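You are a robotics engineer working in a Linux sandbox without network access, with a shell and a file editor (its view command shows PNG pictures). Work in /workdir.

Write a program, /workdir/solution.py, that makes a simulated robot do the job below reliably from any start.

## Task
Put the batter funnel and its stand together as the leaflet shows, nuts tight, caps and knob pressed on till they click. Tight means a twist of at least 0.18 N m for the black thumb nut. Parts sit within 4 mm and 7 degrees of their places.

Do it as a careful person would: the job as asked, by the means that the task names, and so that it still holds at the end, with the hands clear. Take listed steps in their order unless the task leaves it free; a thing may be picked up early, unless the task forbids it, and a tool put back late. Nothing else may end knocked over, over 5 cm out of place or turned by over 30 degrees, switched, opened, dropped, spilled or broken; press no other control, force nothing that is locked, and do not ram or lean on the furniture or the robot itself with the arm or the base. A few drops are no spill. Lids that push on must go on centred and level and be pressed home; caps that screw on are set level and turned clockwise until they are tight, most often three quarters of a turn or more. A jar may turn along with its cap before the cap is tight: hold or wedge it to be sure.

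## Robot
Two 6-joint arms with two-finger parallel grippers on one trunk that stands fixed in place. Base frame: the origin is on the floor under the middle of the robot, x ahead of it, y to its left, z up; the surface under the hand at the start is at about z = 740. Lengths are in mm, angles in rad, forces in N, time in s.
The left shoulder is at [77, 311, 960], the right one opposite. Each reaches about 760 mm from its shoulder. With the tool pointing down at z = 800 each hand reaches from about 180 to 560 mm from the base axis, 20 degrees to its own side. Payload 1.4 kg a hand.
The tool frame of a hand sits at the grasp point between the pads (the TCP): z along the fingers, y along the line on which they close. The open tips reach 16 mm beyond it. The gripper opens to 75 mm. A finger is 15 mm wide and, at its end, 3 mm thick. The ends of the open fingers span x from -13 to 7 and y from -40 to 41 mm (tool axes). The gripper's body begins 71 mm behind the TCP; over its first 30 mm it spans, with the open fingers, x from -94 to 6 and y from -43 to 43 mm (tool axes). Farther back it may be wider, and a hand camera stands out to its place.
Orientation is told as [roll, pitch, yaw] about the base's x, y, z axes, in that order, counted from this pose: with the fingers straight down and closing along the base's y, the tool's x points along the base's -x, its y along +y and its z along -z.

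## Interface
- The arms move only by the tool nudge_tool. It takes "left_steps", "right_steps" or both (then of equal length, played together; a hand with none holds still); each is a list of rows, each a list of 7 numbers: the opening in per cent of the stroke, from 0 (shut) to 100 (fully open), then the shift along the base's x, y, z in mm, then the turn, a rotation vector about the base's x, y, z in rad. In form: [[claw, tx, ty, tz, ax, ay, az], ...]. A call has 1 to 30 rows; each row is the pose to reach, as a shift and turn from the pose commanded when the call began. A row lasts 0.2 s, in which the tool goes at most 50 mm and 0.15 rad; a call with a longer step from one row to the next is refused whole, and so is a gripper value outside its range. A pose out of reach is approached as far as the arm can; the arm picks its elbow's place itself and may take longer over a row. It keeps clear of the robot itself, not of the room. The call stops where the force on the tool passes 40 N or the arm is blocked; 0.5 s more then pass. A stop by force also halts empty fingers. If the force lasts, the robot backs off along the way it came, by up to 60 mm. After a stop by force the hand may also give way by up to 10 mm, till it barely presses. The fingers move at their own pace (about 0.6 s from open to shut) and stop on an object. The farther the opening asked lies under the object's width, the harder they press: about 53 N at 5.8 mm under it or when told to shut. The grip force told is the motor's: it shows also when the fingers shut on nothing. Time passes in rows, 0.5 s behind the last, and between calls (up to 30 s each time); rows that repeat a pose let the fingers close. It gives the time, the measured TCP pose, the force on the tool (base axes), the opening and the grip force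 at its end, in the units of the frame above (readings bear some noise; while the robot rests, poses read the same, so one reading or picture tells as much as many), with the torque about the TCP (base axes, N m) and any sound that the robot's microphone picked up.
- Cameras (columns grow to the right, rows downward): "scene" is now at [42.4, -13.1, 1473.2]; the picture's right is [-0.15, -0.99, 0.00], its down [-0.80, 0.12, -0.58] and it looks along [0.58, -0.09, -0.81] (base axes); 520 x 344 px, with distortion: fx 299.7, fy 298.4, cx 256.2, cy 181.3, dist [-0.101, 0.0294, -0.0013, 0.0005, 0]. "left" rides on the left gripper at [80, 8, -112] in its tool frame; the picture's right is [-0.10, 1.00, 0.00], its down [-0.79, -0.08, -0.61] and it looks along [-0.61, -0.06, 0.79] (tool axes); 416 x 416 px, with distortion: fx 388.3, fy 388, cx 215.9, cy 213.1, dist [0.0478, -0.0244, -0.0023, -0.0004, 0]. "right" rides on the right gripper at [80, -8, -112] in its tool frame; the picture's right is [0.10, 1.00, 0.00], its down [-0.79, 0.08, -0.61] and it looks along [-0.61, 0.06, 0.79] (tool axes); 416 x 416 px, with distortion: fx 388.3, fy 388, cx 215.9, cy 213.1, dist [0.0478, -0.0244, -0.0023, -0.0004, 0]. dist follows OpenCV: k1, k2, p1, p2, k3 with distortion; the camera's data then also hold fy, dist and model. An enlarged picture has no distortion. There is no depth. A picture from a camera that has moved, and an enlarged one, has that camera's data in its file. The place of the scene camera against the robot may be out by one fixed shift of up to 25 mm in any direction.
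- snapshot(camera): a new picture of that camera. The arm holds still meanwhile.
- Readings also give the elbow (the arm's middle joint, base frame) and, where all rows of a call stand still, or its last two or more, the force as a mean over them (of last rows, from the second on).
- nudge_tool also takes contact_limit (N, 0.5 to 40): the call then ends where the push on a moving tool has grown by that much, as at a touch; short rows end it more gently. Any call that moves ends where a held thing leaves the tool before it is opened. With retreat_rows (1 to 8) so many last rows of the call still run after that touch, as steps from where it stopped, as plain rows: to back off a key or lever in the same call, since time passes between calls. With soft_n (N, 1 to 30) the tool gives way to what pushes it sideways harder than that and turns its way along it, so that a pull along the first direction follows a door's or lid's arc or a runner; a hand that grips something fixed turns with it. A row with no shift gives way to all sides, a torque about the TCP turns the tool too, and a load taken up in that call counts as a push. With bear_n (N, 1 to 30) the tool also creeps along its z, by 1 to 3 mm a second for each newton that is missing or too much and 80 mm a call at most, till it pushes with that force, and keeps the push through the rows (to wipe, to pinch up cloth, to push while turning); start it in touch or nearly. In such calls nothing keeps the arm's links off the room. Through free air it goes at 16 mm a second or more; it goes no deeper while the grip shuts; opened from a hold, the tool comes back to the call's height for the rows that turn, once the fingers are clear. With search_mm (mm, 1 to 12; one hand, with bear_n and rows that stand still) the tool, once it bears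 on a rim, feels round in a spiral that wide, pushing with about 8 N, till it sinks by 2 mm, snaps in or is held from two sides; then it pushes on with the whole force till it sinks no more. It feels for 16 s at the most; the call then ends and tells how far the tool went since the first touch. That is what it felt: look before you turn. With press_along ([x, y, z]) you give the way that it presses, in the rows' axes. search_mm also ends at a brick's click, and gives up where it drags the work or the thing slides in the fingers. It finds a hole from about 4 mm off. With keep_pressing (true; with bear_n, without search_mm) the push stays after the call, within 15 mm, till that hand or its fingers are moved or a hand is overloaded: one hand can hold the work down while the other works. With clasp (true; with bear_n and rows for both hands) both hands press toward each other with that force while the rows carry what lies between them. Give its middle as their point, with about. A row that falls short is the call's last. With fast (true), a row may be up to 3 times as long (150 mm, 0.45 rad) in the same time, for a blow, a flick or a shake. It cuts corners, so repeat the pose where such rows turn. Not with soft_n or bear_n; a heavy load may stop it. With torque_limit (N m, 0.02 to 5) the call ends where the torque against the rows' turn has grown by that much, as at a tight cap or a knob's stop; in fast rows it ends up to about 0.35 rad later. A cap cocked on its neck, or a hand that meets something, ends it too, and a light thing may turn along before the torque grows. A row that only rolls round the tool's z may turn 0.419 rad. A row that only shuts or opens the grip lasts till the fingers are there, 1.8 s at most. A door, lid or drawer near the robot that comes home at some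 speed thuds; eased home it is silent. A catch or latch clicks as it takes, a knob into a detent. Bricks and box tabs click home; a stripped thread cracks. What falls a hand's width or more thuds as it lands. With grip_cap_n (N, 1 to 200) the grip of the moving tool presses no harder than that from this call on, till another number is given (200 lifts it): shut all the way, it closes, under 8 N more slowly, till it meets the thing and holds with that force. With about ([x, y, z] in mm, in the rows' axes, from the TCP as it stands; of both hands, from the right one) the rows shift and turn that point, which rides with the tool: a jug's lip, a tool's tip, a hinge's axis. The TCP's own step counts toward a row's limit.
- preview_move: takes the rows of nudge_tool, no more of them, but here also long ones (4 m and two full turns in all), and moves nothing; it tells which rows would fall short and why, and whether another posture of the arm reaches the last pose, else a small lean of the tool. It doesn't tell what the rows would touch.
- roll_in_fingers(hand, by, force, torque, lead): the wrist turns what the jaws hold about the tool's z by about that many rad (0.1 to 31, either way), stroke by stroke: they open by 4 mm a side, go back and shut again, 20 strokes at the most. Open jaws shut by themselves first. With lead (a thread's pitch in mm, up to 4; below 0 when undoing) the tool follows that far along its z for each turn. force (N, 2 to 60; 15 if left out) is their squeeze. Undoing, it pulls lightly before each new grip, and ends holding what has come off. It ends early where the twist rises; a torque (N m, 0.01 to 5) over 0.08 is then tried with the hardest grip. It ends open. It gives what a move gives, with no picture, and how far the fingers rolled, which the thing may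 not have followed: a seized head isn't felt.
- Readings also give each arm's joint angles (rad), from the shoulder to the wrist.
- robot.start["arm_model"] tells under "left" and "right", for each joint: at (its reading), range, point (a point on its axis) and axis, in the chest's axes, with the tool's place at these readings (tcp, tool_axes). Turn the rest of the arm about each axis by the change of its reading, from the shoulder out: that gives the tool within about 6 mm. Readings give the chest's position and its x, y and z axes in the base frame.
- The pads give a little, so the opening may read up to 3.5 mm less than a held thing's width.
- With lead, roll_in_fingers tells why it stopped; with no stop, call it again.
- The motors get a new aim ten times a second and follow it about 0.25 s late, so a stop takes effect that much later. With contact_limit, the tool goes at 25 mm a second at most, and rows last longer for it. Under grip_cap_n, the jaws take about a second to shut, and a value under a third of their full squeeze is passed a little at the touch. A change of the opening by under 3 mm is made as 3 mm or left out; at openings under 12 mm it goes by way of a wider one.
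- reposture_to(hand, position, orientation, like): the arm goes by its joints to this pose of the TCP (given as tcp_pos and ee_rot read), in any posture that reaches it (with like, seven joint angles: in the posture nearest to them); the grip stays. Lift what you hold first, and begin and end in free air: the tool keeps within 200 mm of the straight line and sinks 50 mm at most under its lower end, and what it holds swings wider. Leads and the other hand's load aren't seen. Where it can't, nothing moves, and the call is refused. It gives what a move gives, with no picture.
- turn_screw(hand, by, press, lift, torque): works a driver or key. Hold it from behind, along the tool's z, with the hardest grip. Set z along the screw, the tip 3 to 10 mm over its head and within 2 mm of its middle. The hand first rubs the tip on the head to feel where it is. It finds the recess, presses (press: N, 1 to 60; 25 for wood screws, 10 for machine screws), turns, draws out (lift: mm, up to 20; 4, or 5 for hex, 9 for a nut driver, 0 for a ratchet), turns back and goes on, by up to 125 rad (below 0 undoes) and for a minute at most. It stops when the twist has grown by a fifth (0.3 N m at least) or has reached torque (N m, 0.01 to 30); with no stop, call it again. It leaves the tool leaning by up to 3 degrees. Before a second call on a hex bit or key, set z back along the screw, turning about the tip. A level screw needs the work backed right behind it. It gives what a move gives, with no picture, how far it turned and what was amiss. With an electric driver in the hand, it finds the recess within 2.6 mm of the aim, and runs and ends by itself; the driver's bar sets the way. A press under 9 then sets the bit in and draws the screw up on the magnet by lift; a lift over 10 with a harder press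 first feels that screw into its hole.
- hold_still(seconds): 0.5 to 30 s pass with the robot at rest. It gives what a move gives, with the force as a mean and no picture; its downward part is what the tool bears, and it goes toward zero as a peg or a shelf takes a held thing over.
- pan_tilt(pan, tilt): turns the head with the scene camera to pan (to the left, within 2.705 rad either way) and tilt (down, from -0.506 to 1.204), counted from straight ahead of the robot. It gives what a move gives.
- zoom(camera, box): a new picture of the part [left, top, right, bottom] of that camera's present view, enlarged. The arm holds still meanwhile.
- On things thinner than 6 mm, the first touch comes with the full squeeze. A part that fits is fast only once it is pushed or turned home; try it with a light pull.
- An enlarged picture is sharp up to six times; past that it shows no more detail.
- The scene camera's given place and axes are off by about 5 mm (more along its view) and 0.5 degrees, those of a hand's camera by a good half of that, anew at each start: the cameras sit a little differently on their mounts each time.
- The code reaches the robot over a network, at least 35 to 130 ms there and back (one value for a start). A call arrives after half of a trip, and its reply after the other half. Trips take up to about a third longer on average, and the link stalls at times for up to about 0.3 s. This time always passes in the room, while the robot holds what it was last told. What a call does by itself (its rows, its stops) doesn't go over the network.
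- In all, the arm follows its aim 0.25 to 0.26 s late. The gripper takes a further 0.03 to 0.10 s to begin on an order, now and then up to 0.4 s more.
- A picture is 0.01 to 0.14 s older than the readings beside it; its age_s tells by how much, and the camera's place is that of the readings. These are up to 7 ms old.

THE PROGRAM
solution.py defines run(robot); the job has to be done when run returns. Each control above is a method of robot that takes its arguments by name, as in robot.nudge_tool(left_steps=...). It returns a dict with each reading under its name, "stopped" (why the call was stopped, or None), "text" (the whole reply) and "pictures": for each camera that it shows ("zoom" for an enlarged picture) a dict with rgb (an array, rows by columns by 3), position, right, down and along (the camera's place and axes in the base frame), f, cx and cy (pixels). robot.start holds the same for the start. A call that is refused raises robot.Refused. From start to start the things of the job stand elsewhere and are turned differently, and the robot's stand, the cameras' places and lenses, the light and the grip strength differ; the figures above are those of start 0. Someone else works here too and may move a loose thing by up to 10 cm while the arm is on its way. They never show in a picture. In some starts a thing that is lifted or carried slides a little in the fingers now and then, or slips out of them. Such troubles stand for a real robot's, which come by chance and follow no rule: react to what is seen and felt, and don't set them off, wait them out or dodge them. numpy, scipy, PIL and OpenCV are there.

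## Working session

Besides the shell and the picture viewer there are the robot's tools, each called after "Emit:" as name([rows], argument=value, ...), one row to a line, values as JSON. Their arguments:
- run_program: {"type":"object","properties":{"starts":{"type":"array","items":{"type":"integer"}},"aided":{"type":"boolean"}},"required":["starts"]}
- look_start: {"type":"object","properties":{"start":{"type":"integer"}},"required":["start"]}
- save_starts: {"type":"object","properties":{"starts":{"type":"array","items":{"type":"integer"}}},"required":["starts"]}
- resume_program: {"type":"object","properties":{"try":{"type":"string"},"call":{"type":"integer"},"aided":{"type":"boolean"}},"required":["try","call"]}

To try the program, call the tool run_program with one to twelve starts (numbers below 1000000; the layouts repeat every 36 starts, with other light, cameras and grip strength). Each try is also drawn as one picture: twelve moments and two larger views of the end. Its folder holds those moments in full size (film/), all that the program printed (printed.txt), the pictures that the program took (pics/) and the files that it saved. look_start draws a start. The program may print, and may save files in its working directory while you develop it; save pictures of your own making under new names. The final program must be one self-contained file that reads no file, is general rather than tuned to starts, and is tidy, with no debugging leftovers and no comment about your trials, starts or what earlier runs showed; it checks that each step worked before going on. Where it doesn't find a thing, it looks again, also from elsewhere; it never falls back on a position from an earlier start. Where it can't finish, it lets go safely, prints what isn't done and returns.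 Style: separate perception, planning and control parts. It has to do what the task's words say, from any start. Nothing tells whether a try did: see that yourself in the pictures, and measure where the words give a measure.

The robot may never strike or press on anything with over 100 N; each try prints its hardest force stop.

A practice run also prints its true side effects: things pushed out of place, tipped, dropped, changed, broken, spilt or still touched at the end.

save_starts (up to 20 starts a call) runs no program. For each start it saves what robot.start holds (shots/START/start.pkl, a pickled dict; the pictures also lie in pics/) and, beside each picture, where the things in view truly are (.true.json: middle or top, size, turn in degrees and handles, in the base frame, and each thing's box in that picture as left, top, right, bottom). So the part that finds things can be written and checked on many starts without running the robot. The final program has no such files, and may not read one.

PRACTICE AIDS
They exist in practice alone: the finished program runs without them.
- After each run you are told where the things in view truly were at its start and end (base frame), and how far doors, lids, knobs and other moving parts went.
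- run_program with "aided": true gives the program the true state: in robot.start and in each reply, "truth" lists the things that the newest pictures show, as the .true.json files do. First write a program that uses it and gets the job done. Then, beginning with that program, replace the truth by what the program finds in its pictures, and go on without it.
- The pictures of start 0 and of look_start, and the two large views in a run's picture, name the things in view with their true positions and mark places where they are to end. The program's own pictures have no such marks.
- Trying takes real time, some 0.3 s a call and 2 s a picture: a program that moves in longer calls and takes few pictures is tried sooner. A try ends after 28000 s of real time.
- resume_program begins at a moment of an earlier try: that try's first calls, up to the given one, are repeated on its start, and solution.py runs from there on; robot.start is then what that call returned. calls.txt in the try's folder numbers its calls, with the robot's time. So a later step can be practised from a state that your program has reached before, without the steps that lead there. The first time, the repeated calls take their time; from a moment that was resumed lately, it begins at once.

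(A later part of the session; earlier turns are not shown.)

```bash
cd /workdir; cat src/h_planning.py src/i_control.py
```

```text
# ======================================================================================
# Planning: free room, routes, grips and regrips
# ======================================================================================

SPARE_OPENING = 14.0
PITCH_STEP = np.radians(10)


def clearance(centres, radii, bodies, far=30.0):
    """For each set of balls in a stack, the smallest gap to any of the bodies (at most far)."""
    flat, radii = centres.reshape(-1, 3), np.tile(radii, len(centres))
    gaps = np.full(len(flat), far)
    low, high = flat.min(0) - radii.max() - far, flat.max(0) + radii.max() + far
    for body in bodies:
        T, shape = body.T, body.shape
        corners = apply(T, shape.corners)
        if (corners.max(0) > low).all() and (corners.min(0) < high).all():
            local = apply(inverse(T), flat)
            outside = np.maximum(np.abs(local - shape.middle) - (shape.high - shape.middle), 0)
            near = np.flatnonzero(np.sqrt((outside * outside).sum(1)) - radii < gaps)
            if len(near):
                gaps[near] = np.minimum(gaps[near], shape.distance(local[near]) - radii[near])
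    return gaps.reshape(len(centres), -1).min(1)


def arm_balls(arm, q, balls):
    """Centres and radii of the balls that ride with the tool and of those round the links, for a stack of angles."""
    T, points, axes = arm.rough_chain(q)
    shoulder, elbow, wrist, knuckle = np.moveaxis(points[:, 1:5], 1, 0)
    links = [knuckle + 62 * axes[:, 4], (knuckle + wrist) / 2, *np.linspace(wrist, elbow, 6), (shoulder + elbow) / 2]
    return (np.concatenate([apply(T, balls[:, :3]), np.stack(links, 1)], 1),
            np.r_[balls[:, 3], np.full(len(links), 44.0)])


def gaps_between(centres, radii, other_centres, other_radii):
    """For each set of balls in a stack, the smallest gap to one other set of balls."""
    gaps = cdist(centres.reshape(-1, 3), other_centres) - other_radii
    return (gaps.min(1).reshape(len(centres), -1) - radii).min(1)


class Room:
    """What one arm, with these balls riding on its tool, has to keep clear of."""

    def __init__(self, arm, balls, bodies, other=None):
        self.arm, self.balls, self.bodies, self.other = arm, balls, bodies, other

    def gaps(self, q):
        centres, radii = arm_balls(self.arm, np.asarray(q), self.balls)
        gaps = clearance(centres, radii, self.bodies)
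        return gaps if self.other is None else np.minimum(gaps, gaps_between(centres, radii, *self.other) - 10)

    def route(self, goal, margin=20.0):
        """The corners of a free way in joint space from where the arm is to the goal, or None."""
        ends = np.array([self.arm.q, goal])
        end_gaps, end_tools = self.gaps(ends), self.arm.rough_chain(ends)[0]

        def free(q):
            away = cdist(self.arm.rough_chain(q)[0][:, :3, 3], end_tools[:, :3, 3])
            return self.gaps(q) > np.minimum((end_gaps - 1.5 + 0.2 * away).min(1), margin)

        def passable(a, b):
            q = np.linspace(a, b, int(travel(a, b) / 12) + 2)
            return free(q[2::5] if len(q) > 10 else q).all() and free(q).all()

        if passable(*ends):
            return [goal]
        rng = np.random.default_rng(0)
        inward = unit((self.arm.root()[:3, 3] - end_tools[:, :3, 3]) * [1, 1, 0])
        raised = [self.arm.rough_joints_for(moved(end_tools, up * EZ + back * inward))
                  for up in (0, 35, 80, 140, 200) for back in (0, 60, 140) if up or back]
        mixed = ends[0] + rng.uniform(-0.1, 1.1, (160, 1)) * (ends[1] - ends[0])
        nodes = np.vstack(raised + [mixed + rng.normal([0, -0.3, 0, 0, 0, 0], 0.3, mixed.shape)])
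        nodes = nodes[joint_room(nodes) > 0.05]
        nodes = np.vstack([ends, nodes[free(nodes)]])
        scaled = nodes * [450, 450, 350, 335, 335, 250]
        lengths = cdist(scaled, scaled) + 80
        lengths[0, 1] = lengths[1, 0] = np.inf
        known = set()
        for _ in range(250):
            before = dijkstra(lengths, indices=0, return_predecessors=True)[1]
            path = [1]
            while path[-1] > 0:
                path.append(before[path[-1]])
            if path[-1] < 0:
                break
            for a, b in zip(path, path[1:]):
                if (a, b) not in known and not passable(nodes[a], nodes[b]):
                    lengths[a, b] = lengths[b, a] = np.inf
                    break
                known.add((a, b))
            else:
                return list(nodes[path[-2::-1]])
        return None


def strain(q):
    """A cost for postures near the joints' limits and with a stretched elbow."""
    room = joint_room(q)
    cost = 2 * np.maximum(0.9 - q[..., 2], 0) + 3 * np.maximum(0.3 - room, 0) + 0.15 * (q[..., 4:] ** 2).sum(-1)
    return np.where(room > 0.06, cost, np.inf)


def way_out(T):
    """The tool's poses on leaving a part that it held at T: up first, then back to where the camera sees it."""
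    back = -T[..., :3, 2]
    return np.array([moved(T, up * EZ + away * back) for up, away in ((0, 0), (10, 0), (20, 0), (20, 20), (20, 42))])


@dataclass
class Grips:
    """Poses of the tool in a part's frame. Those that differ in pitch alone follow each other in rows."""

    T: np.ndarray
    pitch: np.ndarray
    cost: np.ndarray
    width: float
    row: int


@lru_cache(None)
def grips_for(kind):
    pitches = np.arange(-17, 19) * PITCH_STEP if kind.turns == 0 else np.arange(-3, 10) * PITCH_STEP
    poses, cost = [], []
    for (point, heading, width), out in itertools.product(kind.holds, (-6, -3, 0, 3)):
        R = tool_axes(heading, pitches)
        poses.append(pose(R, point - R @ (PAD + out * EZ)))
        cost += [0.012 * (out + 6) ** 2] * len(pitches)
    poses, balls = np.concatenate(poses), hand_balls(round(width + SPARE_OPENING))
    fits = clearance(apply(poses, balls[:, :3]), balls[:, 3], [Solid(kind.shape)]) > 1.5
    return Grips(poses, np.resize(pitches, len(poses)), np.where(fits, cost, np.inf), width, len(pitches))


def grips_like(kind, T, leeway):
    """The grip T, and what it would be if the part were turned between the pads by up to the leeway."""
    turns = np.linspace(-leeway, leeway, 7) if leeway > 0.05 else np.zeros(1)
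    poses = T @ pose(p=PAD) @ pose(turning(EY, turns)) @ pose(p=-PAD)
    return Grips(poses, 0 * turns, 5 * np.abs(turns), kind.holds[0][2], len(turns))


class Reach:
    """What each grip costs one arm on a part in a given pose. Collisions are checked in full only on demand."""

    def __init__(self, arm, kind, grips, T, lift, floors, bodies, extra=0.0):
        self.arm, self.part_pose = arm, T
        self.room = Room(arm, hand_balls(round(min(grips.width + SPARE_OPENING, FULL_OPENING))), bodies)
        self.tools = (T @ kind.symmetries) @ grips.T[:, None]
        self.cost = np.full(self.tools.shape[:2], np.inf)
        self.cost[:] = (grips.cost + extra)[:, None]
        self.cost[self.tools[..., 2, 2] > 0.3] = np.inf
        for rise in (0, lift):
            left = np.isfinite(self.cost)
            self.cost[left] += strain(arm.rough_joints_for(moved(self.tools[left], rise * EZ))) / 2
        left = np.isfinite(self.cost)
        if left.any():
            balls = self.room.balls[ConvexHull(self.room.balls[:, :3]).vertices]
            low = clearance(apply(self.tools[left], balls[:, :3]), balls[:, 3], floors, far=2.0) < 1
            self.cost[left] += np.where(low, np.inf, 0)
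        self.checked = np.zeros(len(self.cost), bool)

    @property
    def least(self):
        return self.cost.min(1)

    def check(self, grip):
        self.checked[grip] = True
        turns = np.flatnonzero(np.isfinite(self.cost[grip]))
        q = self.arm.rough_joints_for(way_out(self.tools[grip, turns]))
        gaps = np.where(joint_room(q) > 0.04, self.room.gaps(np.nan_to_num(q).reshape(-1, 6)).reshape(len(q), -1), 0)
        tight = 0.25 * np.maximum(4 - gaps[0], 0) + 0.15 * np.maximum(10 - gaps[2:].min(0), 0)
        self.cost[grip, turns] += np.where(gaps.min(0) > 1, tight, np.inf)

    def tool(self, grip):
        return self.tools[grip, self.cost[grip].argmin()]

    def arc(self, grip):
        """The longest run of the grip's free tool poses round the part, clockwise, that the joints can follow."""
        if not self.checked[grip]:
            self.check(grip)
        free = np.isfinite(self.cost[grip])
        q = self.arm.rough_joints_for(self.tools[grip])
        joined = free & np.roll(free, 1) & (np.abs(q - np.roll(q, 1, 0)).max(1) < 0.6)
        runs = [[k, *(j - 1 for j in itertools.takewhile(joined.__getitem__, range(k, k - 16, -1)))]
                for k in np.flatnonzero(free)]
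        return self.tools[grip, max(runs, key=len, default=[])]

    def best(self):
        """The tool's pose for the cheapest grip that is free, or None."""
        while np.isfinite(self.least.min()):
            grip = self.least.argmin()
            if self.checked[grip]:
                return self.tool(grip)
            self.check(grip)
        return None


@dataclass
class Stop:
    """A pose on a part's way to its place, with each hand's reach there."""

    reaches: list
    leeway: float = 0.0

    def taking(self):
        return np.concatenate([reach.least for reach in self.reaches])

    def leaving(self, row):
        """For each grip: the cost of letting the part go here, and the grip whose tool pose serves for it."""
        costs, steps = self.taking(), int(self.leeway / PITCH_STEP)
        index, shifts = np.arange(len(costs)), np.arange(-steps, steps + 1)[:, None]
        near = index - index % row + (index + shifts) % row
        options = costs[near] + 5 * PITCH_STEP * np.abs(shifts)
        return options.min(0), near[options.argmin(0), index]


def cheapest_way(start, stopovers, goal, row):
    """The cost and the first move (hand's number, tool's pose, next stop) of the best way through up to two stopovers."""
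    stops = [start, *stopovers, goal]
    takes, leaves = [s.taking() for s in stops], [s.leaving(row) for s in stops]
    count = len(takes[0]) // len(start.reaches)
    moves = np.array([(take + [cost for cost, _ in leaves]).min(1) for take in takes]) + 6.0
    for _ in range(400):
        total = moves[0, :, None] + moves + moves[:, -1]
        np.fill_diagonal(total, moves[0] + moves[:, -1])
        total[[0, -1]] = total[:, [0, -1]] = np.inf
        total[-1, -1] = moves[0, -1]
        if not np.isfinite(total.min()):
            break
        path = list(dict.fromkeys([0, *np.unravel_index(total.argmin(), total.shape), len(stops) - 1]))
        grips = [(takes[a] + leaves[b][0]).argmin() for a, b in zip(path, path[1:])]
        used = [use for a, b, g in zip(path, path[1:], grips) for use in ((a, g), (b, leaves[b][1][g]))]
        unchecked = [(i, g) for i, g in dict.fromkeys(used) if not stops[i].reaches[g // count].checked[g % count]]
        if not unchecked:
            hand = grips[0] // count
            return total.min(), hand, start.reaches[hand].tool(grips[0] % count), stops[path[1]]
        for i, g in unchecked:
            stops[i].reaches[g // count].check(g % count)
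            takes[i], leaves[i] = stops[i].taking(), stops[i].leaving(row)
            moves[i] = (takes[i] + [cost for cost, _ in leaves]).min(1) + 6.0
            moves[:, i] = (takes + leaves[i][0]).min(1) + 6.0
    return np.inf, None, None, None


def camera_poses(arm, mount, focus, distances, pitches):
    """Tool poses that aim the hand's camera at a point, a little beyond the fingertips, and their joint angles."""
    heading, pitch, distance = (a.ravel() for a in np.meshgrid(np.arange(20) * np.pi / 10, pitches, distances))
    R = tool_axes(heading, pitch)
    tools = pose(R, focus - R @ unit([-0.48, 0, 0.88]) * distance[:, None] - R @ mount[:3, 3])
    q = arm.rough_joints_for(tools)
    return tools[joint_room(q) > 0.12], q[joint_room(q) > 0.12]


def side_views(hand, room, first_eye, focus, bodies, blockers):
    """Joint angles, the best first, at which a hand's camera adds most to another eye's view of bodies at a point."""
    tools, q = camera_poses(hand.tool, hand.camera.value, focus, (235, 290, 360, 450), (-0.1, 0.2, 0.5, 0.8))
    if len(q) == 0:
        return []
    eyes = apply(tools, hand.camera.value[:3, 3])
    rays, distance = unit(focus - eyes), np.linalg.norm(focus - eyes, axis=1)
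    worth = (1 - (rays @ unit(focus - first_eye)) ** 2) / np.sqrt(distance) * np.exp(-0.1 * np.abs(q - hand.tool.q).max(1))
    worth *= room.gaps(q) > 22
    links = room.other[0][-9:]
    ranked = []
    for k in [k for k in np.argsort(-worth)[:45] if worth[k] > 0]:
        if cdist(np.linspace(eyes[k], focus, 20), links).min() > 45:
            counts = []
            for body in bodies:
                rows = body.shape.edges(apply(inverse(body.T), eyes[k]), 3.0)
                X = apply(body.T, rows[:, :3] + 0.25 * rows[:, 6:9])
                X = X[np.linalg.norm(X - focus, axis=1) < 22 + bodies[0].shape.high[1]]
                counts.append(unhidden(X[:200], eyes[k], [b for b in blockers if b is not hand]).mean() if len(X) else 1)
            ranked.append((worth[k] * min(counts), k))
    return [q[k] for value, k in sorted(ranked, reverse=True) if value > 0]
# ======================================================================================
# Control: the robot, its hands and cameras
# ======================================================================================

ARM_FOOT = {"left": np.array([60.0, 300.0, 0.0]), "right": np.array([60.0, -300.0, 0.0])}
JOINT_FRICTION = np.array([5.0, 16.0, 10.0, 8.5, 6.0, 7.5]) / 1000
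JOINT_STIFFNESS = np.array([80.0, 80.0, 80.0, 10.0, 10.0, 10.0])


class Trouble(Exception):
    """A move or a step went otherwise than planned."""


def camera_pose(data):
    U, _, V = np.linalg.svd(np.array([data["right"], data["down"], data["along"]]).T)
    return pose(U @ V, data["position"])


def eased(length, top=46.0):
    """The shares of a way that rows reach which start and end slowly."""
    for count in itertools.count(1):
        k = np.arange(count)
        steps = np.minimum(np.minimum(14 + 16 * k, 7 + 13 * k[::-1]), top)
        if steps.sum() >= length:
            return np.cumsum(steps) / steps.sum()


class Hand:
    """One arm with its gripper and camera. Its moves are told as true poses of the tool in the world.

    The joints are springs with friction: each one trails its aim by its friction, on the side it came from.
    """

    def __init__(self, rig, side):
        self.rig, self.side = rig, side
        self.foot = ARM_FOOT[side] + rig.reply["chest position"]
        self.tool = ArmErrors(rig.belief, rig.base, self.foot, self.joints_read())
        self.lens = rig.reply["pictures"][side]
        self.cast = colour_cast(self.lens["rgb"])
        self.mounts = [inverse(self.pose_read()) @ camera_pose(self.lens)]
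        self.camera = Frame(rig.belief, self.mounts[0], spread(3.0, 0.005), self.tool)
        self.aim = self.tool.q
        self.friction = JOINT_FRICTION
        self.opening = FULL_OPENING
        self.load = None

    def pose_read(self):
        reply = self.rig.reply
        return pose(Rotation.from_euler("xyz", reply[self.side + "_ee_rot"]).as_matrix() @ FINGERS_DOWN,
                    reply[self.side + "_tcp_pos"])

    def joints_read(self):
        return solve_joints(moved(self.pose_read(), -self.foot), clip=True)

    @property
    def T(self):
        return self.tool.T

    @property
    def width(self):
        return self.rig.reply[self.side + "_grip_width"]

    @property
    def shape(self):
        return hand_shape(round(self.width))

    def balls(self):
        """Balls that cover the hand and what it holds."""
        balls = hand_balls(round(self.width))
        if self.load is None:
            return balls
        skin = apply(self.load.value, self.load.shape.skin[::len(self.load.shape.skin) // 180 + 1])
        return np.vstack([balls, np.c_[skin, np.ones(len(skin))]])

    def view(self):
        return Lens(self.lens, self.camera)

    def picture(self, box=None):
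        data = self.rig.photograph(self.side, box)
        seen = camera_pose(data)
        if len(self.mounts) < 12:
            self.mounts.append(inverse(self.pose_read()) @ seen)
        mount = pose(Rotation.from_matrix([m[:3, :3] for m in self.mounts]).mean().as_matrix(),
                     np.mean(self.mounts, 0)[:3, 3])
        self.tool.read(solve_joints(moved(seen @ inverse(mount), -self.foot), clip=True))
        return Picture(data, self.camera)

    def play(self, aims, **options):
        """Send the motors through these aims, a row for each, or more where they lie far apart."""
        rows, last = [], self.aim
        for q in aims:
            if not joint_room(q) > -0.03:
                raise Trouble("a pose is out of reach")
            rows += list(np.linspace(last, q, int(travel(last, q) / 48) + 2)[1:])
            last = q
        for first in range(0, len(rows), 30):
            start, batch = chain(self.aim)[0], np.array(rows[first:first + 30])
            steps = [[self.opening / FULL_OPENING * 100, *(T[:3, 3] - start[:3, 3]),
                      *rotvec(T[:3, :3] @ start[:3, :3].T)] for T in chain(batch)[0]]
            reply = self.rig.call("nudge_tool", **{self.side + "_steps": np.array(steps).tolist()}, **options)
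            self.aim = self.tool.q if reply["stopped"] else batch[-1]
            if reply["stopped"]:
                raise Trouble(reply["stopped"])

    def follow(self, path, free=True, **options):
        """Go through these motor angles, leading each joint by its friction. Free moves tell what the lead is."""
        q0, lead = self.tool.q, self.aim - self.tool.q
        aims, way, last, turned_at = [], np.zeros(6), q0, q0
        for q in path:
            going = np.abs(q - last) > 0.0008
            turned_at = np.where(going & (np.sign(q - last) != way), last, turned_at)
            way, last = np.where(going, np.sign(q - last), way), np.where(going, q, last)
            aims.append(np.clip(q + np.where(way != 0, way * self.friction, lead), JOINT_LOW - 0.02, JOINT_HIGH + 0.02))
        self.play(aims, **options)
        trace('follow', self.side, free, q0, lead, way, path[-1], self.aim, self.tool.q, len(path))  #DEV
        if free:
            q = self.tool.q
            turned_back = (way * lead < -0.8 * self.friction) & (np.abs(q - q0).max() < 0.15)
            self.friction = np.clip(self.friction - 0.15 * turned_back * way * (q - path[-1]),
                                    0.4 * JOINT_FRICTION, 2 * JOINT_FRICTION)
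            self.aim = q + np.where(way * (q - turned_at) > 0.003, way * self.friction,
                                    np.clip(self.aim - q, -self.friction, self.friction))

    def travel_through(self, corners):
        path, last = [], self.tool.q
        for q in corners:
            path += list(last + eased(travel(last, q))[:, None] * (q - last))
            last = q
        self.follow(path)

    def slide(self, poses, step=14.0, free=True):
        """Go in straight lines through these poses."""
        path, last = [], self.T
        for T in poses:
            length = max(np.linalg.norm(T[:3, 3] - last[:3, 3]), 200 * np.linalg.norm(rotvec(T[:3, :3] @ last[:3, :3].T)))
            path += [self.tool.joints_for(between(last, T, share))
                     for share in np.linspace(0, 1, int(length / step) + 2)[1:]]
            last = T
        self.follow(path, free)

    def offset(self, goal, point):
        """The shift of a point of the tool and the tool's turn that lead to the goal."""
        return np.r_[apply(goal, point) - apply(self.T, point), rotvec(goal[:3, :3] @ self.T[:3, :3].T)]

    def nudge(self, goal, point, weights, free=True):
        """One small step toward the goal, made by those joints that will carry it out most surely."""
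        q, lead = self.tool.q, self.aim - self.tool.q
        root = np.kron(np.eye(2), self.tool.root()[:3, :3])
        J, wanted = weights[:, None] * (root @ jacobian(q, point)), weights * self.offset(goal, point)
        best = (np.inf, None)
        for used in itertools.product((0, 1), repeat=6):
            step = np.linalg.solve((J * used).T @ (J * used) + 25 * np.eye(6), (J * used).T @ wanted)
            doubt = (0.0007 + 0.13 * np.abs(np.sign(step) * self.friction - lead)) * used
            cost = ((J @ step - wanted) ** 2).sum() + ((J * doubt) ** 2).sum()
            if cost < best[0]:
                best = (cost, step)
        self.follow([q + best[1]], free)

    def steer(self, goal, point, lever, tolerance, tries=5):
        """Bring a point of the tool to where the goal has it; a turn counts as a shift at the lever's length."""
        weights = np.array([1, 1, 0.4, lever, lever, lever])
        for _ in range(tries):
            if np.linalg.norm(weights * self.offset(goal, point)) < tolerance:
                break
            self.nudge(goal, point, weights)
        trace('steer', self.side, self.offset(goal, point) * [1, 1, 1, 1e3, 1e3, 1e3], _)  #DEV

    def give_for(self, force, point, torque=(0, 0, 0)):
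        """How far the aims must lie beyond the joints for the tool to press with a force (N) and a torque (N m)."""
        R = self.tool.root()[:3, :3]
        return jacobian(self.tool.q, point).T @ np.r_[force @ R / 1000, torque @ R] / JOINT_STIFFNESS

    def press(self, force, point, rows=4):
        """Press with a point of the tool, rising to this force."""
        give = self.give_for(force, point)
        self.play([self.tool.q + share * give for share in [*np.linspace(0, 1, rows + 1)[1:], 1]])

    def relax(self):
        self.play([self.tool.q])

    def open(self, width):
        self.opening = min(width, FULL_OPENING)
        self.play([self.aim])

    def shut(self, squeeze):
        self.opening = 0.0
        self.play([self.aim], grip_cap_n=squeeze if squeeze < 50 else 200)


class Rig:
    """The robot: its latest readings, the belief about it, its head and hands."""

    def __init__(self, robot):
        self.robot, self.reply = robot, robot.start
        self.belief = Belief()
        self.base = Frame(self.belief, np.eye(4), np.zeros((6, 6)))
        self.head = Frame(self.belief, np.eye(4), np.zeros((6, 6)), self.base)
        self.lens = robot.start["pictures"]["scene"]
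        self.cast = colour_cast(self.lens["rgb"])
        self.sounds = ""
        self.hands = [Hand(self, side) for side in ARM_FOOT]

    def other(self, hand):
        return self.hands[hand is self.hands[0]]

    def call(self, name, **arguments):
        try:
            self.reply = getattr(self.robot, name)(**arguments)
        except self.robot.Refused as refusal:
            raise Trouble(f"the robot refused: {refusal}") from refusal
        self.sounds += "".join(line for line in self.reply["text"].splitlines() if line.startswith("heard"))
        for hand in self.hands:
            hand.tool.read(hand.joints_read())
        return self.reply

    def photograph(self, camera, box=None):
        if box is None:
            return self.robot.snapshot(camera=camera)["pictures"][camera]
        return self.robot.zoom(camera=camera, box=[int(v) for v in box])["pictures"]["zoom"]

    def turn_head(self, pan, tilt):
        self.call("pan_tilt", pan=float(pan), tilt=float(tilt))
        data = self.photograph("scene")
        self.head.reset(self.base.T @ camera_pose(data), spread(14.0, 0.01), self.base)
        return Picture(data, self.head)

    def view(self):
        return Lens(self.lens, self.head)

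    def picture(self, box=None):
        return Picture(self.photograph("scene", box), self.head)
```

```bash
cd /workdir; cat src/j_job.py; cat dev/drive.py dev/emu.py dev/t10.py dev/off.py dev/tools.py lg.sh lk.py build.py solution.py
```

```text
# ======================================================================================
# Control: fetching and fitting the parts
# ======================================================================================

PARKED = {"left": np.array([0.75, 0.0, 1.62, 1.23, 0, 0]), "right": np.array([-0.75, 0.0, 1.62, 1.23, 0, 0])}
CLUTTER = Solid(Shape(hulls=[box(TABLE_EDGE, 500, -720, 720, TABLE_Z - 40, BOARD_Z + 22)]))


class Job:
    def __init__(self, robot):
        self.rig = Rig(robot)
        self.scene = Scene(self.rig)
        self.fitted = {"plate": self.scene.plate}

    # ---- Moving about ----

    def room(self, hand, wider=0.0):
        other = self.rig.other(hand)
        centres, radii = arm_balls(other.tool, other.tool.q[None], other.balls())
        return Room(hand.tool, hand.balls() + [0, 0, 0, wider], self.scene.obstacles() + [CLUTTER], (centres[0], radii))

    def park(self, hand):
        if np.abs(hand.tool.q - PARKED[hand.side]).max() > 0.1:
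            corners = self.room(hand).route(PARKED[hand.side])
            if corners is None:
                raise Trouble(f"the {hand.side} arm has no free way back")
            hand.travel_through(corners)

    def go(self, hand, q, then=(), wider=0.0):
        """Take a free way to these joint angles; the other arm makes room for them and for the poses that follow."""
        room, other = self.room(hand, wider), self.rig.other(hand)
        ahead = np.nan_to_num([q, *(hand.tool.joints_for(T) for T in then)])
        if gaps_between(*arm_balls(hand.tool, ahead, room.balls), *room.other).min() < 35:
            self.park(other)
        corners = self.room(hand, wider).route(q)
        if corners is None:
            self.park(other)
            corners = self.room(hand, wider).route(q)
        if corners is None:
            raise Trouble(f"the {hand.side} arm has no free way")
        hand.travel_through(corners)

    # ---- Getting the bearings ----

    def prepare(self):
        rig, scene = self.rig, self.scene
        for hand in rig.hands:
            tips = Body(rig.belief, OPEN_FINGERTIPS, np.eye(4), FIXED, hand.tool)
            hand.travel_through([PARKED[hand.side]])
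            scene.look(hand, [tips]).accept(0.35)
        picture = rig.turn_head(0.0, 1.1)
        board = find_board(picture)
        if board is None:
            raise Trouble("the board isn't in sight")
        rig.base.reset(inverse(board), spread([15, 15, 3], [0.002, 0.002, 0.03]))
        for points in (None, apply(scene.plate.T, PLATE.corners)):
            if not scene.look(rig, [scene.plate, scene.board], points).accept():
                raise Trouble("the foot plate isn't on the board")
        self.survey()
        for hand in rig.hands:
            self.calibrate(hand)

    def survey(self):
        """Find the parts."""
        trace('survey', self)  #DEV

    def calibrate(self, hand):
        """Learn the arm's errors from views of the plate in varied postures."""
        tools, q = camera_poses(hand.tool, hand.camera.value, self.scene.plate.T[:3, 3], (300, 380, 460), (-0.2, 0.2, 0.6))
        self.park(self.rig.other(hand))
        q = q[(self.room(hand, 25).gaps(q) > 20) & (np.abs(q[:, 5]) < 1.6) & (tools[:, 2, 3] > 880)]
        seen = []
        for _ in range(8):
            goal = q[cdist(q, seen).min(1).argmax() if seen else np.abs(q[:, 4:]).sum(1).argmin()]
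            self.go(hand, goal, wider=25.0 if len(seen) < 2 else 5.0)
            if self.scene.look(hand, [self.scene.plate]).accept(0.55):
                seen.append(goal)
            else:
                q = q[np.abs(q - goal).max(1) > 0.2]
            if len(seen) == 5:
                return
        raise Trouble(f"the {hand.side} camera doesn't find the plate")

    # ---- Fetching ----

    def target(self, place, part=None):
        """The place's pose, turned by the symmetry that lies nearest to the part's pose."""
        carrier = self.fitted[place.carrier].T
        T = pose(self.scene.plate.T[:3, :3], apply(carrier, place.at))
        if KINDS[place.kind].turns:
            T[:3, :3] = carrier[:3, :3]
        if part is None:
            return T
        if part.kind.turns == 0:
            return pose(swing(part.T[:3, 2], T[:3, 2]) @ part.T[:3, :3], T[:3, 3])
        options = T @ part.kind.symmetries
        return options[(options[:, :3, :3] * part.T[:3, :3]).sum((1, 2)).argmax()]

    def reach(self, hand, part, grips, T, lift=30.0, extra=0.0):
        return Reach(hand.tool, part.kind, grips, T, lift, self.scene.floors, self.scene.obstacles(part), extra)

    def plan(self, part, place):
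        """The hand that is to take the part, the tool's pose for that, and the stopover if it can't go straight home."""
        grips, hands = grips_for(part.kind), self.rig.hands
        awkward = np.where((grips.pitch > -0.4) & (grips.pitch < 1.7), 1.5 * np.abs(grips.pitch - place.pitch), np.inf)
        start = Stop([self.reach(hand, part, grips, part.T) for hand in hands])
        goal = Stop([self.reach(hand, part, grips, self.target(place), place.clear, awkward) for hand in hands])
        cost, hand, tool, stop = cheapest_way(start, [], goal, grips.row)
        if hand is None:
            stopovers = [Stop([self.reach(hand, part, grips, T) for hand in hands], leeway)
                         for T, leeway in resting_places(self.scene, part)]
            cost, hand, tool, stop = cheapest_way(start, stopovers, goal, grips.row)
        if hand is None:
            raise Trouble("no hand can bring it there")
        trace('plan', part.kind.name, hands[hand].side, round(cost, 1), np.degrees(np.arccos(-tool[2, 2])).round(), stop is goal)  #DEV
        return hands[hand], tool, None if stop is goal else stop

    def pick(self, hand, part, tool):
        """Look at the part from close by and take it. Returns False if it lies otherwise than was planned for."""
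        grip, width, before = inverse(part.T) @ tool, part.kind.holds[0][2], part.T
        hand.opening = min(width + SPARE_OPENING, FULL_OPENING)
        self.go(hand, hand.tool.joints_for(way_out(tool)[-1]), [tool])
        part.lay(part.T, 3.0, 0.08, 0.025)
        if not self.scene.look(hand, [part], apply(part.T, part.shape.corners), 12).accept(0.5):
            raise Trouble("it isn't where it was seen")
        way, point = way_out(part.T @ grip), PAD
        hand.slide([way[3], way[2], way[1]])
        hand.steer(way[1], point, 25, 1.2)
        hand.slide([moved(way[0], 2 * EZ)], 5)
        hand.steer(way[0], point, 25, 1.0, 2)
        hand.shut(part.kind.squeeze)
        trace('grip', hand.width, self.rig.reply[hand.side + '_gripper_force'])  #DEV
        if not width - 5 < hand.width < width + 5:
            hand.open(width + SPARE_OPENING)
            hand.slide(way[1:])
            raise Trouble("the fingers missed it")
        hand.load, part.state = part, "held"
        part.hand_over(hand.tool, part.play(1.0, 0.03, about=apply(grip, PAD)))
        part.value = moved(part.value, -apply(part.value @ grip, PAD)[1] * EY)
        hand.slide([moved(hand.T, 32 * EZ)])
        return True

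    # ---- Fitting ----

    def watch(self, hand, focus, bodies):
        """Bring the other hand's camera to where it sees these bodies from the side. Returns that hand, or None."""
        helper = self.rig.other(hand)
        helper.opening = FULL_OPENING
        for q in side_views(helper, self.room(helper), hand.camera.T[:3, 3], focus, bodies, self.scene.blockers())[:3]:
            corners = self.room(helper).route(q)
            if corners is not None:
                helper.travel_through(corners)
                return helper
        return None

    def sight(self, eye, part, place):
        """Measure the held part against what it is to meet."""
        mates = [self.fitted[name] for name in (place.carrier, *place.guides)]
        if place.lever > 50:
            points = apply(part.T, part.shape.corners)
        else:
            tip = apply(part.T, place.tip)
            points = [tip + min(part.shape.high[2], 60) * EZ, apply(self.target(place), place.tip) + (place.entry - 12) * EZ]
        fit = self.scene.look(eye, [part, *mates], points, part.shape.high[0] * (place.lever < 50) + 14)
        return fit.score_of(part) > 0.4 and fit.accept(0.4)

    def bring(self, hand, part, place):
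        """Hold the part over its place and measure it there. Returns the cameras that see it."""
        grip = inverse(part.value)
        tool = self.reach(hand, part, grips_like(part.kind, grip, 0), self.target(place), place.clear).best()
        if tool is None:
            raise Trouble("this grip doesn't reach the place")
        self.go(hand, hand.tool.joints_for(moved(tool, place.clear * EZ)), [tool])
        if part.T[2, 2] < 0:
            part.reset(part.T @ part.kind.symmetries[-1], FIXED, hand.tool)
        part.loosen(part.play([2.0, 0.4, 2.0], [0.015, 0.06, 0.015], hand.T[:3, :3], apply(grip, PAD)))
        seen = self.sight(hand, part, place)
        helper = self.watch(hand, apply(part.T, place.tip) - 6 * EZ, [part, self.fitted[place.carrier]])
        eyes = [hand] if helper is None else [hand, helper]
        if not (helper is not None and self.sight(helper, part, place) or seen):
            raise Trouble("it isn't in the fingers")
        return eyes

    def height(self, part, place):
        return (apply(part.T, place.tip) - apply(self.target(place, part), place.tip))[2]

    def over(self, part, place, height, aside=(0, 0)):
        """The tool's pose that has the held part this high over its place."""
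        return moved(self.target(place, part), [*aside, height]) @ inverse(part.value)

    def insert(self, hand, part, place, eyes):
        """Lower the held part until it is engaged and goes no further."""
        for aside in ((0, 0), (0, 0), (1.2, 0), (-0.6, 1), (-0.6, -1)):
            hand.slide([self.over(part, place, place.entry + 8)])
            hand.steer(self.over(part, place, place.entry + 6), apply(part.value, place.tip), place.lever, 1.2, 3)
            for eye in eyes:
                self.sight(eye, part, place)
            hand.steer(self.over(part, place, place.entry + 2.5, aside), apply(part.value, place.tip), place.lever, 0.6)
            depth = min(place.entry, 6.0)
            hand.slide([self.over(part, place, place.entry - depth - 2, aside)], 2.5, free=False)
            trace('entered', self.height(part, place), hand.offset(self.over(part, place, 0), apply(part.value, place.tip)))  #DEV
            if self.height(part, place) < place.entry - depth / 2:
                hand.slide([self.over(part, place, -2)], 6, free=False)
                trace('down', self.height(part, place), self.rig.reply[hand.side + '_wrist_force'])  #DEV
                return
        raise Trouble("it doesn't go in")

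    def let_go(self, hand, part):
        hand.relax()
        part.hand_over(None, FIXED)
        hand.load, part.state = None, "loose"
        hand.open(part.kind.holds[0][2] + SPARE_OPENING)
        hand.slide(way_out(hand.T)[2:])

    def fit(self, place):
        part = next(p for p in self.scene.parts if p.kind.name == place.kind and p.state == "loose")
        hand, tool, stopover = self.plan(part, place)
        self.pick(hand, part, tool)
        eyes = self.bring(hand, part, place)
        self.insert(hand, part, place, eyes)
        if place.finish == "click":
            for force in (10, 20, 30):
                hand.press(-force * EZ, apply(part.value, part.shape.middle))
                trace('press', force, self.height(part, place), self.rig.reply['text'].splitlines()[-2:], self.rig.reply[hand.side + '_wrist_force'])  #DEV
        self.let_go(hand, part)
        part.hand_over(self.fitted[place.carrier], part.play(1.5, 0.03))
        for eye in eyes:
            self.scene.look(eye, [part, self.fitted[place.carrier]], apply(part.T, part.shape.corners)).accept()
        trace('fitted', place.name, part.value[:3, 3] - place.at, part.T[:3, 2])  #DEV
        part.state, self.fitted[place.name] = "fitted", part
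"""dev driver: logging, checkpoints, truth-fed survey"""
import core, pickle, time, os, glob, sys, traceback
from tools import *
STATE=dict(n=0,looks=0,follow=[],job=None,t0=time.time(),truth={})
def log(*a):
    j=STATE['job']; t=j.rig.reply['time_s'] if j else 0
    with open('log.txt','a') as f: print(f"[{STATE['n']} {t:.0f}s]",*a,file=f)
class Wrap:
    def __init__(s,r): s.r=r; s.start=r.start; s.Refused=r.Refused
    def __getattr__(s,name):
        def f(**k):
            rep=getattr(s.r,name)(**k); STATE['n']+=1
            if rep.get('stopped'): log('STOPPED',rep['stopped'])
            odd=[l for l in rep['text'].splitlines() if name not in('zoom','snapshot') and not l.startswith(('time_s','left_','right_','chest','head','left joints','right joints','stops so'))]
            if odd and not rep.get('stopped'): log('TEXT',' | '.join(odd)[:300])
            if 'truth' in rep: STATE['last_truth']=rep['truth']
            return rep
        return f
def name_of(b): return b.kind.name if hasattr(b,'kind') else [k for k,v in vars(core).items() if v is b.shape][0]
def trace(tag,*a):
    if tag=='follow': STATE['follow'].append(a); return
    if tag=='look':
        pic,bodies,blockers,fit=a; k=STATE['looks']=STATE['looks']+1; os.makedirs('looks',exist_ok=True)
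        side=[h.side for h in STATE['job'].rig.hands if h.camera is pic.camera]
        B=pic.camera.belief; saved=B.save(); before=[inverse(pic.camera.T)@b.T for b in bodies]
        if fit.change is not None: B.restore(saved,fit.change)
        pic.T=pic.camera.T; rgb=pic.rgb; pic.rgb=bright(rgb); im=overlay(pic,bodies,blockers,px=7); pic.rgb=rgb
        mv=[np.linalg.norm(apply(inverse(pic.T)@b.T,b.shape.middle)-apply(o,b.shape.middle)) for b,o in zip(bodies,before)]
        B.restore(saved); pic.T=pic.camera.T
        im=np.ascontiguousarray(im[::-1,::-1] if side else im); cv2.putText(im,f"{k} {fit.score:.2f}",(4,20),0,.6,(255,255,0),2); save_img(f'looks/{k:03d}.jpg',im)
        log(f'look {k}',side[0][0] if side else 'head',f'{fit.score:.2f} s{fit.surprise:.1f}',*[f"{name_of(b)}:{fit.score_of(b):.2f}/{len(fit.hits.get(b,()))}/{m:.1f}" for b,m in zip(bodies,mv)]); return
    if tag=='identify':
        S,guesses,best,found=a; k=STATE['looks']=STATE['looks']+1; os.makedirs('looks',exist_ok=True); pic=S.picture
        side=[h.side for h in S.scene.rig.hands if h.camera is pic.camera]; im=bright(pic.rgb)
        if best is not None and best.merit>-9:
            fit=S.fit(best); B=pic.camera.belief; saved=B.save(); B.restore(saved,fit.change); pic.T=pic.camera.T; rgb=pic.rgb; pic.rgb=im
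            im=overlay(pic,[S.part],S.scene.blockers(),px=7); pic.rgb=rgb; where=(S.part.middle,round(np.degrees(np.arccos(S.part.T[2,2].clip(-1,1))))); B.restore(saved); pic.T=pic.camera.T
        else: where=()
        im=np.ascontiguousarray(im[::-1,::-1] if side else im); cv2.putText(im,f"{k} {S.kind.name} {'' if found else 'NO'}",(4,20),0,.6,(255,255,0),2); save_img(f'looks/{k:03d}.jpg',im)
        if side or STATE.get('keep'): pickle.dump((freeze(pic),S.kind.name,[(g.T,g.edges,g.colour,g.merit) for g in guesses],STATE.get('last_truth')),open(f'looks/{k:03d}.pkl','wb'))
        gs=sorted([g for g in guesses if g.merit>-9],key=lambda g:-g.merit); rival=[g for g in gs if abs(g.T[:3,2]@best.T[:3,2])<.8 or g.T[:3,2]@best.T[:3,2]<0 and not S.kind.flips][:1]
        log(f'ident {k}',side[0][0] if side else 'head',S.kind.name,'OK' if found else 'no',*where,*[f"[{np.degrees(np.arccos(g.T[2,2].clip(-1,1))):.0f} e{g.edges:.2f} c{g.colour:.2f} m{g.merit:.2f}]" for g in gs[:1]+rival]); return
    log(tag,*[round(float(v),2) if isinstance(v,(float,np.floating)) else v for v in a])
core.trace=trace
def truth_survey(job):
    rig,scene=job.rig,job.scene; things={}; tiles=[]
    X=np.array([(x,y,745) for x in(-215,240) for y in(-520,0,520)]); u=rig.view().project(X); lo=np.maximum(u.min(0),0); hi=np.minimum(u.max(0),[520,344])
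    for x in np.linspace(lo[0],hi[0]-150,int(np.ceil((hi[0]-lo[0]-150)/136))+1):
        for y in np.linspace(lo[1],hi[1]-100,int(np.ceil((hi[1]-lo[1]-100)/86))+1):
            tiles.append(freeze(rig.picture([x,y,x+150,y+100])))
            for t in STATE.get('last_truth',[]): things[t['name'],tuple(t['centre'])]=t
    pickle.dump((tiles,list(things.values()),rig.base.T),open('survey.pkl','wb'))
    names={'stand leg':'leg','leg cap':'cap','steel batter funnel':'funnel','valve spring':'spring','valve bridge':'bridge','black thumb nut':'thumb nut','valve knob':'knob'}
    ring=[t for t in things.values() if t['name']=='carrier ring'][0]['centre']; O=np.array([ring[0]+22,ring[1]-310,0.]); log('O',O,rig.base.T[:3,3])
    for t in sorted(things.values(),key=lambda t:t['centre'][1]):
        p=[p for p in scene.parts if p.kind.name==names.get(t['name'],t['name']) and p.state=='missing']
        if not p: continue
        c=np.array(t['centre'])-O; R=turning(EZ,np.radians(t['yaw']+90))
        p[0].lay(pose(R,c-R@p[0].shape.middle),2,.05)
        if t['tilt']: log('tilted',t)
    log('missing',[p.kind.name for p in scene.parts if p.state=='missing'])
SHARED={id(v):('g',k) for k,v in vars(core).items() if isinstance(v,Shape)}; SHARED.update({id(v):('k',k) for k,v in KINDS.items()}); SHARED.update({id(v):('p',k) for k,v in enumerate(PLACES)})
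class P(pickle.Pickler):
    def persistent_id(s,o): return ('r',0) if isinstance(o,Wrap) else SHARED.get(id(o))
def checkpoint(job,tag):
    os.makedirs('ck',exist_ok=True); job.rig.reply={k:v for k,v in job.rig.reply.items() if k!='pictures'}
    with open(f"ck/{STATE['n']:04d}_{tag}.pkl",'wb') as f: P(f).dump((job,STATE['n'],STATE['looks']))
    log('CHECKPOINT',tag,f"real {time.time()-STATE['t0']:.0f} cpu {time.process_time():.0f}")
def load(path,robot):
    class U(pickle.Unpickler):
        def persistent_load(s,i): return robot if i[0]=='r' else {'g':vars(core),'k':KINDS,'p':PLACES}[i[0]][i[1]]
    job,STATE['n'],STATE['looks']=U(open(path,'rb')).load(); return job
def drive(robot,resume=None,stop=None,hook=None,skip=()):
    robot=Wrap(robot)
    try:
        if robot.start['time_s']>0: job=STATE['job']=load(glob.glob('/workdir/runs/'+resume)[0],robot)
        else:
            job=STATE['job']=Job(robot); job.prepare()
        if hook: return hook(job)
        for k,place in enumerate(PLACES[:stop]):
            if place.name not in job.fitted and k not in skip:
                checkpoint(job,str(k)); log('=====',place.name); job.fit(place)
        checkpoint(job,'end')
    except Exception:
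        log(traceback.format_exc()); print('failed')
    finally: pickle.dump(STATE['follow'],open('follow.pkl','wb'))
"""offline emulation of the head camera from saved 6x tiles"""
from off import *
NAMES={'stand leg':'leg','leg cap':'cap','steel batter funnel':'funnel','valve spring':'spring','valve bridge':'bridge','black thumb nut':'thumb nut','valve knob':'knob'}
class Emu:
    Refused=Exception
    def __init__(s,tiles,whole): s.tiles,s.whole=tiles,whole
    def snapshot(s,camera): return {'pictures':{camera:s.whole}}
    def zoom(s,camera,box):
        w=s.whole; K=np.array([[w['f'],0,w['cx']],[0,w['fy'],w['cy']],[0,0,1]])
        n=cv2.undistortPoints(np.array([[box[:2]],[box[2:]]],float),K,np.array(w['dist']))[:,0]
        f=520/(n[1,0]-n[0,0]); c=np.array([260,172])-n.mean(0)*f; d=dict(w,f=f,fy=f,cx=c[0],cy=c[1],dist=np.zeros(5))
        Kd=np.array([[f,0,c[0]],[0,f,c[1]],[0,0,1]]); out=np.zeros((344,520,3),np.float32); wt=np.zeros((344,520),np.float32)+1e-6
        for t in s.tiles:
            h,ww=t['rgb'].shape[:2]; Kt=np.array([[t['f'],0,t['cx']],[0,t.get('fy',t['f']),t['cy']],[0,0,1]])
            H=Kd@camera_pose(w)[:3,:3].T@camera_pose(t)[:3,:3]@np.linalg.inv(Kt)
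            m=np.minimum.outer(np.minimum(np.arange(h),np.arange(h)[::-1]),np.minimum(np.arange(ww),np.arange(ww)[::-1])).astype(np.float32)**3
            m=cv2.warpPerspective(m,H,(520,344))
            if m.max()>0:
                src=t['rgb'] if f>.6*t['f'] else cv2.GaussianBlur(t['rgb'],(0,0),.4*t['f']/f)
                out+=cv2.warpPerspective(src,H,(520,344),flags=cv2.INTER_CUBIC)*m[...,None]; wt+=m
        d['rgb']=np.where(wt[...,None]>1e-3,out/wt[...,None],np.median(w['rgb'],(0,1))).astype(np.uint8); return {'pictures':{'zoom':d}}
def case(n):
    job=off(f'020_start{n}/ck/*_survey.pkl'); tiles,things,whole=pickle.load(open(f'/workdir/runs/020_start{n}/mosaic.pkl','rb'))
    job.rig.robot=Emu(tiles,whole); ring=[t for t in things if t['name']=='carrier ring'][0]['centre']; O=np.array([ring[0]+22,ring[1]-310,0.])
    truth=[(NAMES.get(t['name'],t['name']),np.array(t['centre'])-O,t.get('tilt'),t['yaw']) for t in things if NAMES.get(t['name'],t['name']) in KINDS]
    return job,truth
CASES=[0,1,2,3,4,5,6,8,13,14,15,16]
from emu import *
import shutil
for n in [int(a) for a in sys.argv[1:]] or CASES:
    d=f'/tmp/w/{n}'; shutil.rmtree(d,True); os.makedirs(d); os.chdir(d); STATE['looks']=0
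    job,truth=case(n); STATE['job']=job; STATE['looks']=0; rig=job.rig; old=job.scene; rig.cast=colour_cast(rig.lens['rgb'])
    sc=job.scene=Scene(rig); sc.plate,sc.board,sc.holders=old.plate,old.board,old.holders; sc.floors[0]=sc.board; sc.furniture[0]=sc.holders
    t=time.time(); sc.survey(); out=[]; used=set()
    for p in sc.parts:
        if p.state=='missing': out.append('MISSING '+p.kind.name); continue
        c=[(np.linalg.norm(x[1]-p.middle),x) for x in truth if x[0]==p.kind.name]; tl=np.degrees(np.arccos(p.T[2,2].clip(-1,1)))
        if not c: continue
        e,x=min(c,key=lambda v:v[0])
        if p.kind.flips: tl=min(tl,180-tl); x=(x[0],x[1],min(x[2],180-x[2]))
        if e>4.5 or abs(tl-x[2])>8: out.append(f'{p.kind.name} {p.middle} err {p.middle-x[1]} tilt {tl:.0f}/{x[2]}')
    print(n,f"{time.time()-t:.0f}s {STATE['looks']} looks",'; '.join(out),flush=True)
from drive import *
import drive as D
class Dummy:
    Refused=Exception
def off(path):
    return load(glob.glob('/workdir/runs/'+path)[0],Dummy())
from core import *
import pickle, time, os
np.set_printoptions(precision=1,suppress=True,linewidth=200)
def overlay(pic,bodies,others=(),scale=1,px=5):
    im=cv2.resize(np.ascontiguousarray(pic.rgb),None,fx=scale,fy=scale,interpolation=cv2.INTER_CUBIC)
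    for b in bodies:
        E=visible_edges(pic,b,list(bodies)+list(others),px/scale)
        for (x,y),f in zip((pic.project(apply(b.T,E[:,:3]))+.5)*scale-.5,E[:,9]):
            cv2.circle(im,(int(x*16),int(y*16)),11,(0,255,0) if f else (0,200,255),-1,cv2.LINE_AA,4)
    return im
def save_img(f,im): cv2.imwrite(f,np.ascontiguousarray(im[:,:,::-1]))
def tile(ims,cols,f='/workdir/pics/a.png',scale=1):
    h=max(i.shape[0] for i in ims);w=max(i.shape[1] for i in ims)
    M=np.zeros((h*((len(ims)+cols-1)//cols),w*cols,3),np.uint8)
    for k,i in enumerate(ims): M[k//cols*h:k//cols*h+i.shape[0],k%cols*w:k%cols*w+i.shape[1]]=i
    if scale!=1: M=cv2.resize(M,None,fx=scale,fy=scale,interpolation=cv2.INTER_AREA if scale<1 else cv2.INTER_CUBIC)
    save_img(f,M)
class Fixed:
    def __init__(s,T,shape=None): s.T=T; s.shape=shape
def freeze(pic):
    return dict(rgb=pic.rgb,f=pic.f[0],fy=pic.f[1],cx=pic.centre[0],cy=pic.centre[1],dist=pic.dist,T=pic.camera.T)
def thaw(d): return Picture(d,Fixed(d['T'].copy()))
def bright(im):
    return np.clip((im/np.percentile(im,99))**0.65*245,0,255).astype(np.uint8)
#!/bin/bash
# lg.sh [pattern] [from]: newest run's log, compact
d=$(ls -d /workdir/runs/${1:-*} | tail -1); echo $d; tail -n +${2:-1} $d/log.txt | grep -v "^  File\|^    " | cut -c1-${3:-170}
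import sys,glob,cv2,numpy as np
d=sys.argv[1] if sys.argv[1][0]=='/' else sorted(glob.glob('/workdir/runs/'+sys.argv[1]))[-1]; ids=[]
for a in sys.argv[2].split(','):
    ids+=list(range(int(a.split('-')[0]),int(a.split('-')[-1])+1))
size=int(sys.argv[3]) if len(sys.argv)>3 else 300; cols=min(len(ids),1500//size)
M=np.zeros((size*((len(ids)+cols-1)//cols),size*cols,3),np.uint8)
    im=cv2.imread(f'{d}/looks/{i:03d}.jpg')
    if im is None: continue
    im=cv2.resize(im,(size,size*im.shape[0]//im.shape[1]),interpolation=cv2.INTER_AREA); M[k//cols*size:k//cols*size+im.shape[0],k%cols*size:k%cols*size+size]=im
cv2.imwrite('/workdir/pics/a.png',M)
import glob,sys
src='\n\n'.join(open(f).read().rstrip('\n')+'\n' for f in sorted(glob.glob('/workdir/src/*.py')))
open('/workdir/dev/core.py','w').write('def trace(*a): pass\n'+src)
final=''.join(l for l in src.splitlines(True) if not l.rstrip().endswith('#DEV'))
compile(final,'final','exec')
open('/workdir/dev/final.py','w').write(final)
if 'final' in sys.argv: open('/workdir/solution.py','w').write(final)
print(len(final.splitlines()),'lines')
import sys
sys.path.insert(0,'/workdir/dev')
from drive import *
import drive as D
class Done(Exception): pass
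def collect(job):
    rig=job.rig; things={}; tiles=[]
    X=np.array([(x,y,z) for x in(-230,280) for y in(-640,0,640) for z in (740,900)]); u=rig.view().project(X); lo=np.maximum(u.min(0),0); hi=np.minimum(u.max(0),[520,344])
    for x in np.linspace(lo[0],hi[0]-90,int(np.ceil((hi[0]-lo[0]-90)/80))+1):
        for y in np.linspace(lo[1],hi[1]-60,int(np.ceil((hi[1]-lo[1]-60)/50))+1):
            d=rig.photograph('scene',[x,y,x+90,y+60]); tiles.append({k:d[k] for k in d})
            for t in STATE.get('last_truth',[]): things[t['name'],tuple(t['centre'])]=t
    whole=rig.photograph('scene')
    pickle.dump((tiles,list(things.values()),whole),open('mosaic.pkl','wb')); checkpoint(job,'survey')
    rig.call('pan_tilt',pan=0.,tilt=-.5); raise Done
D.truth_survey=collect
def run(robot):
    robot=Wrap(robot); job=STATE['job']=Job(robot)
    try: job.prepare()
    except Done: pass
```

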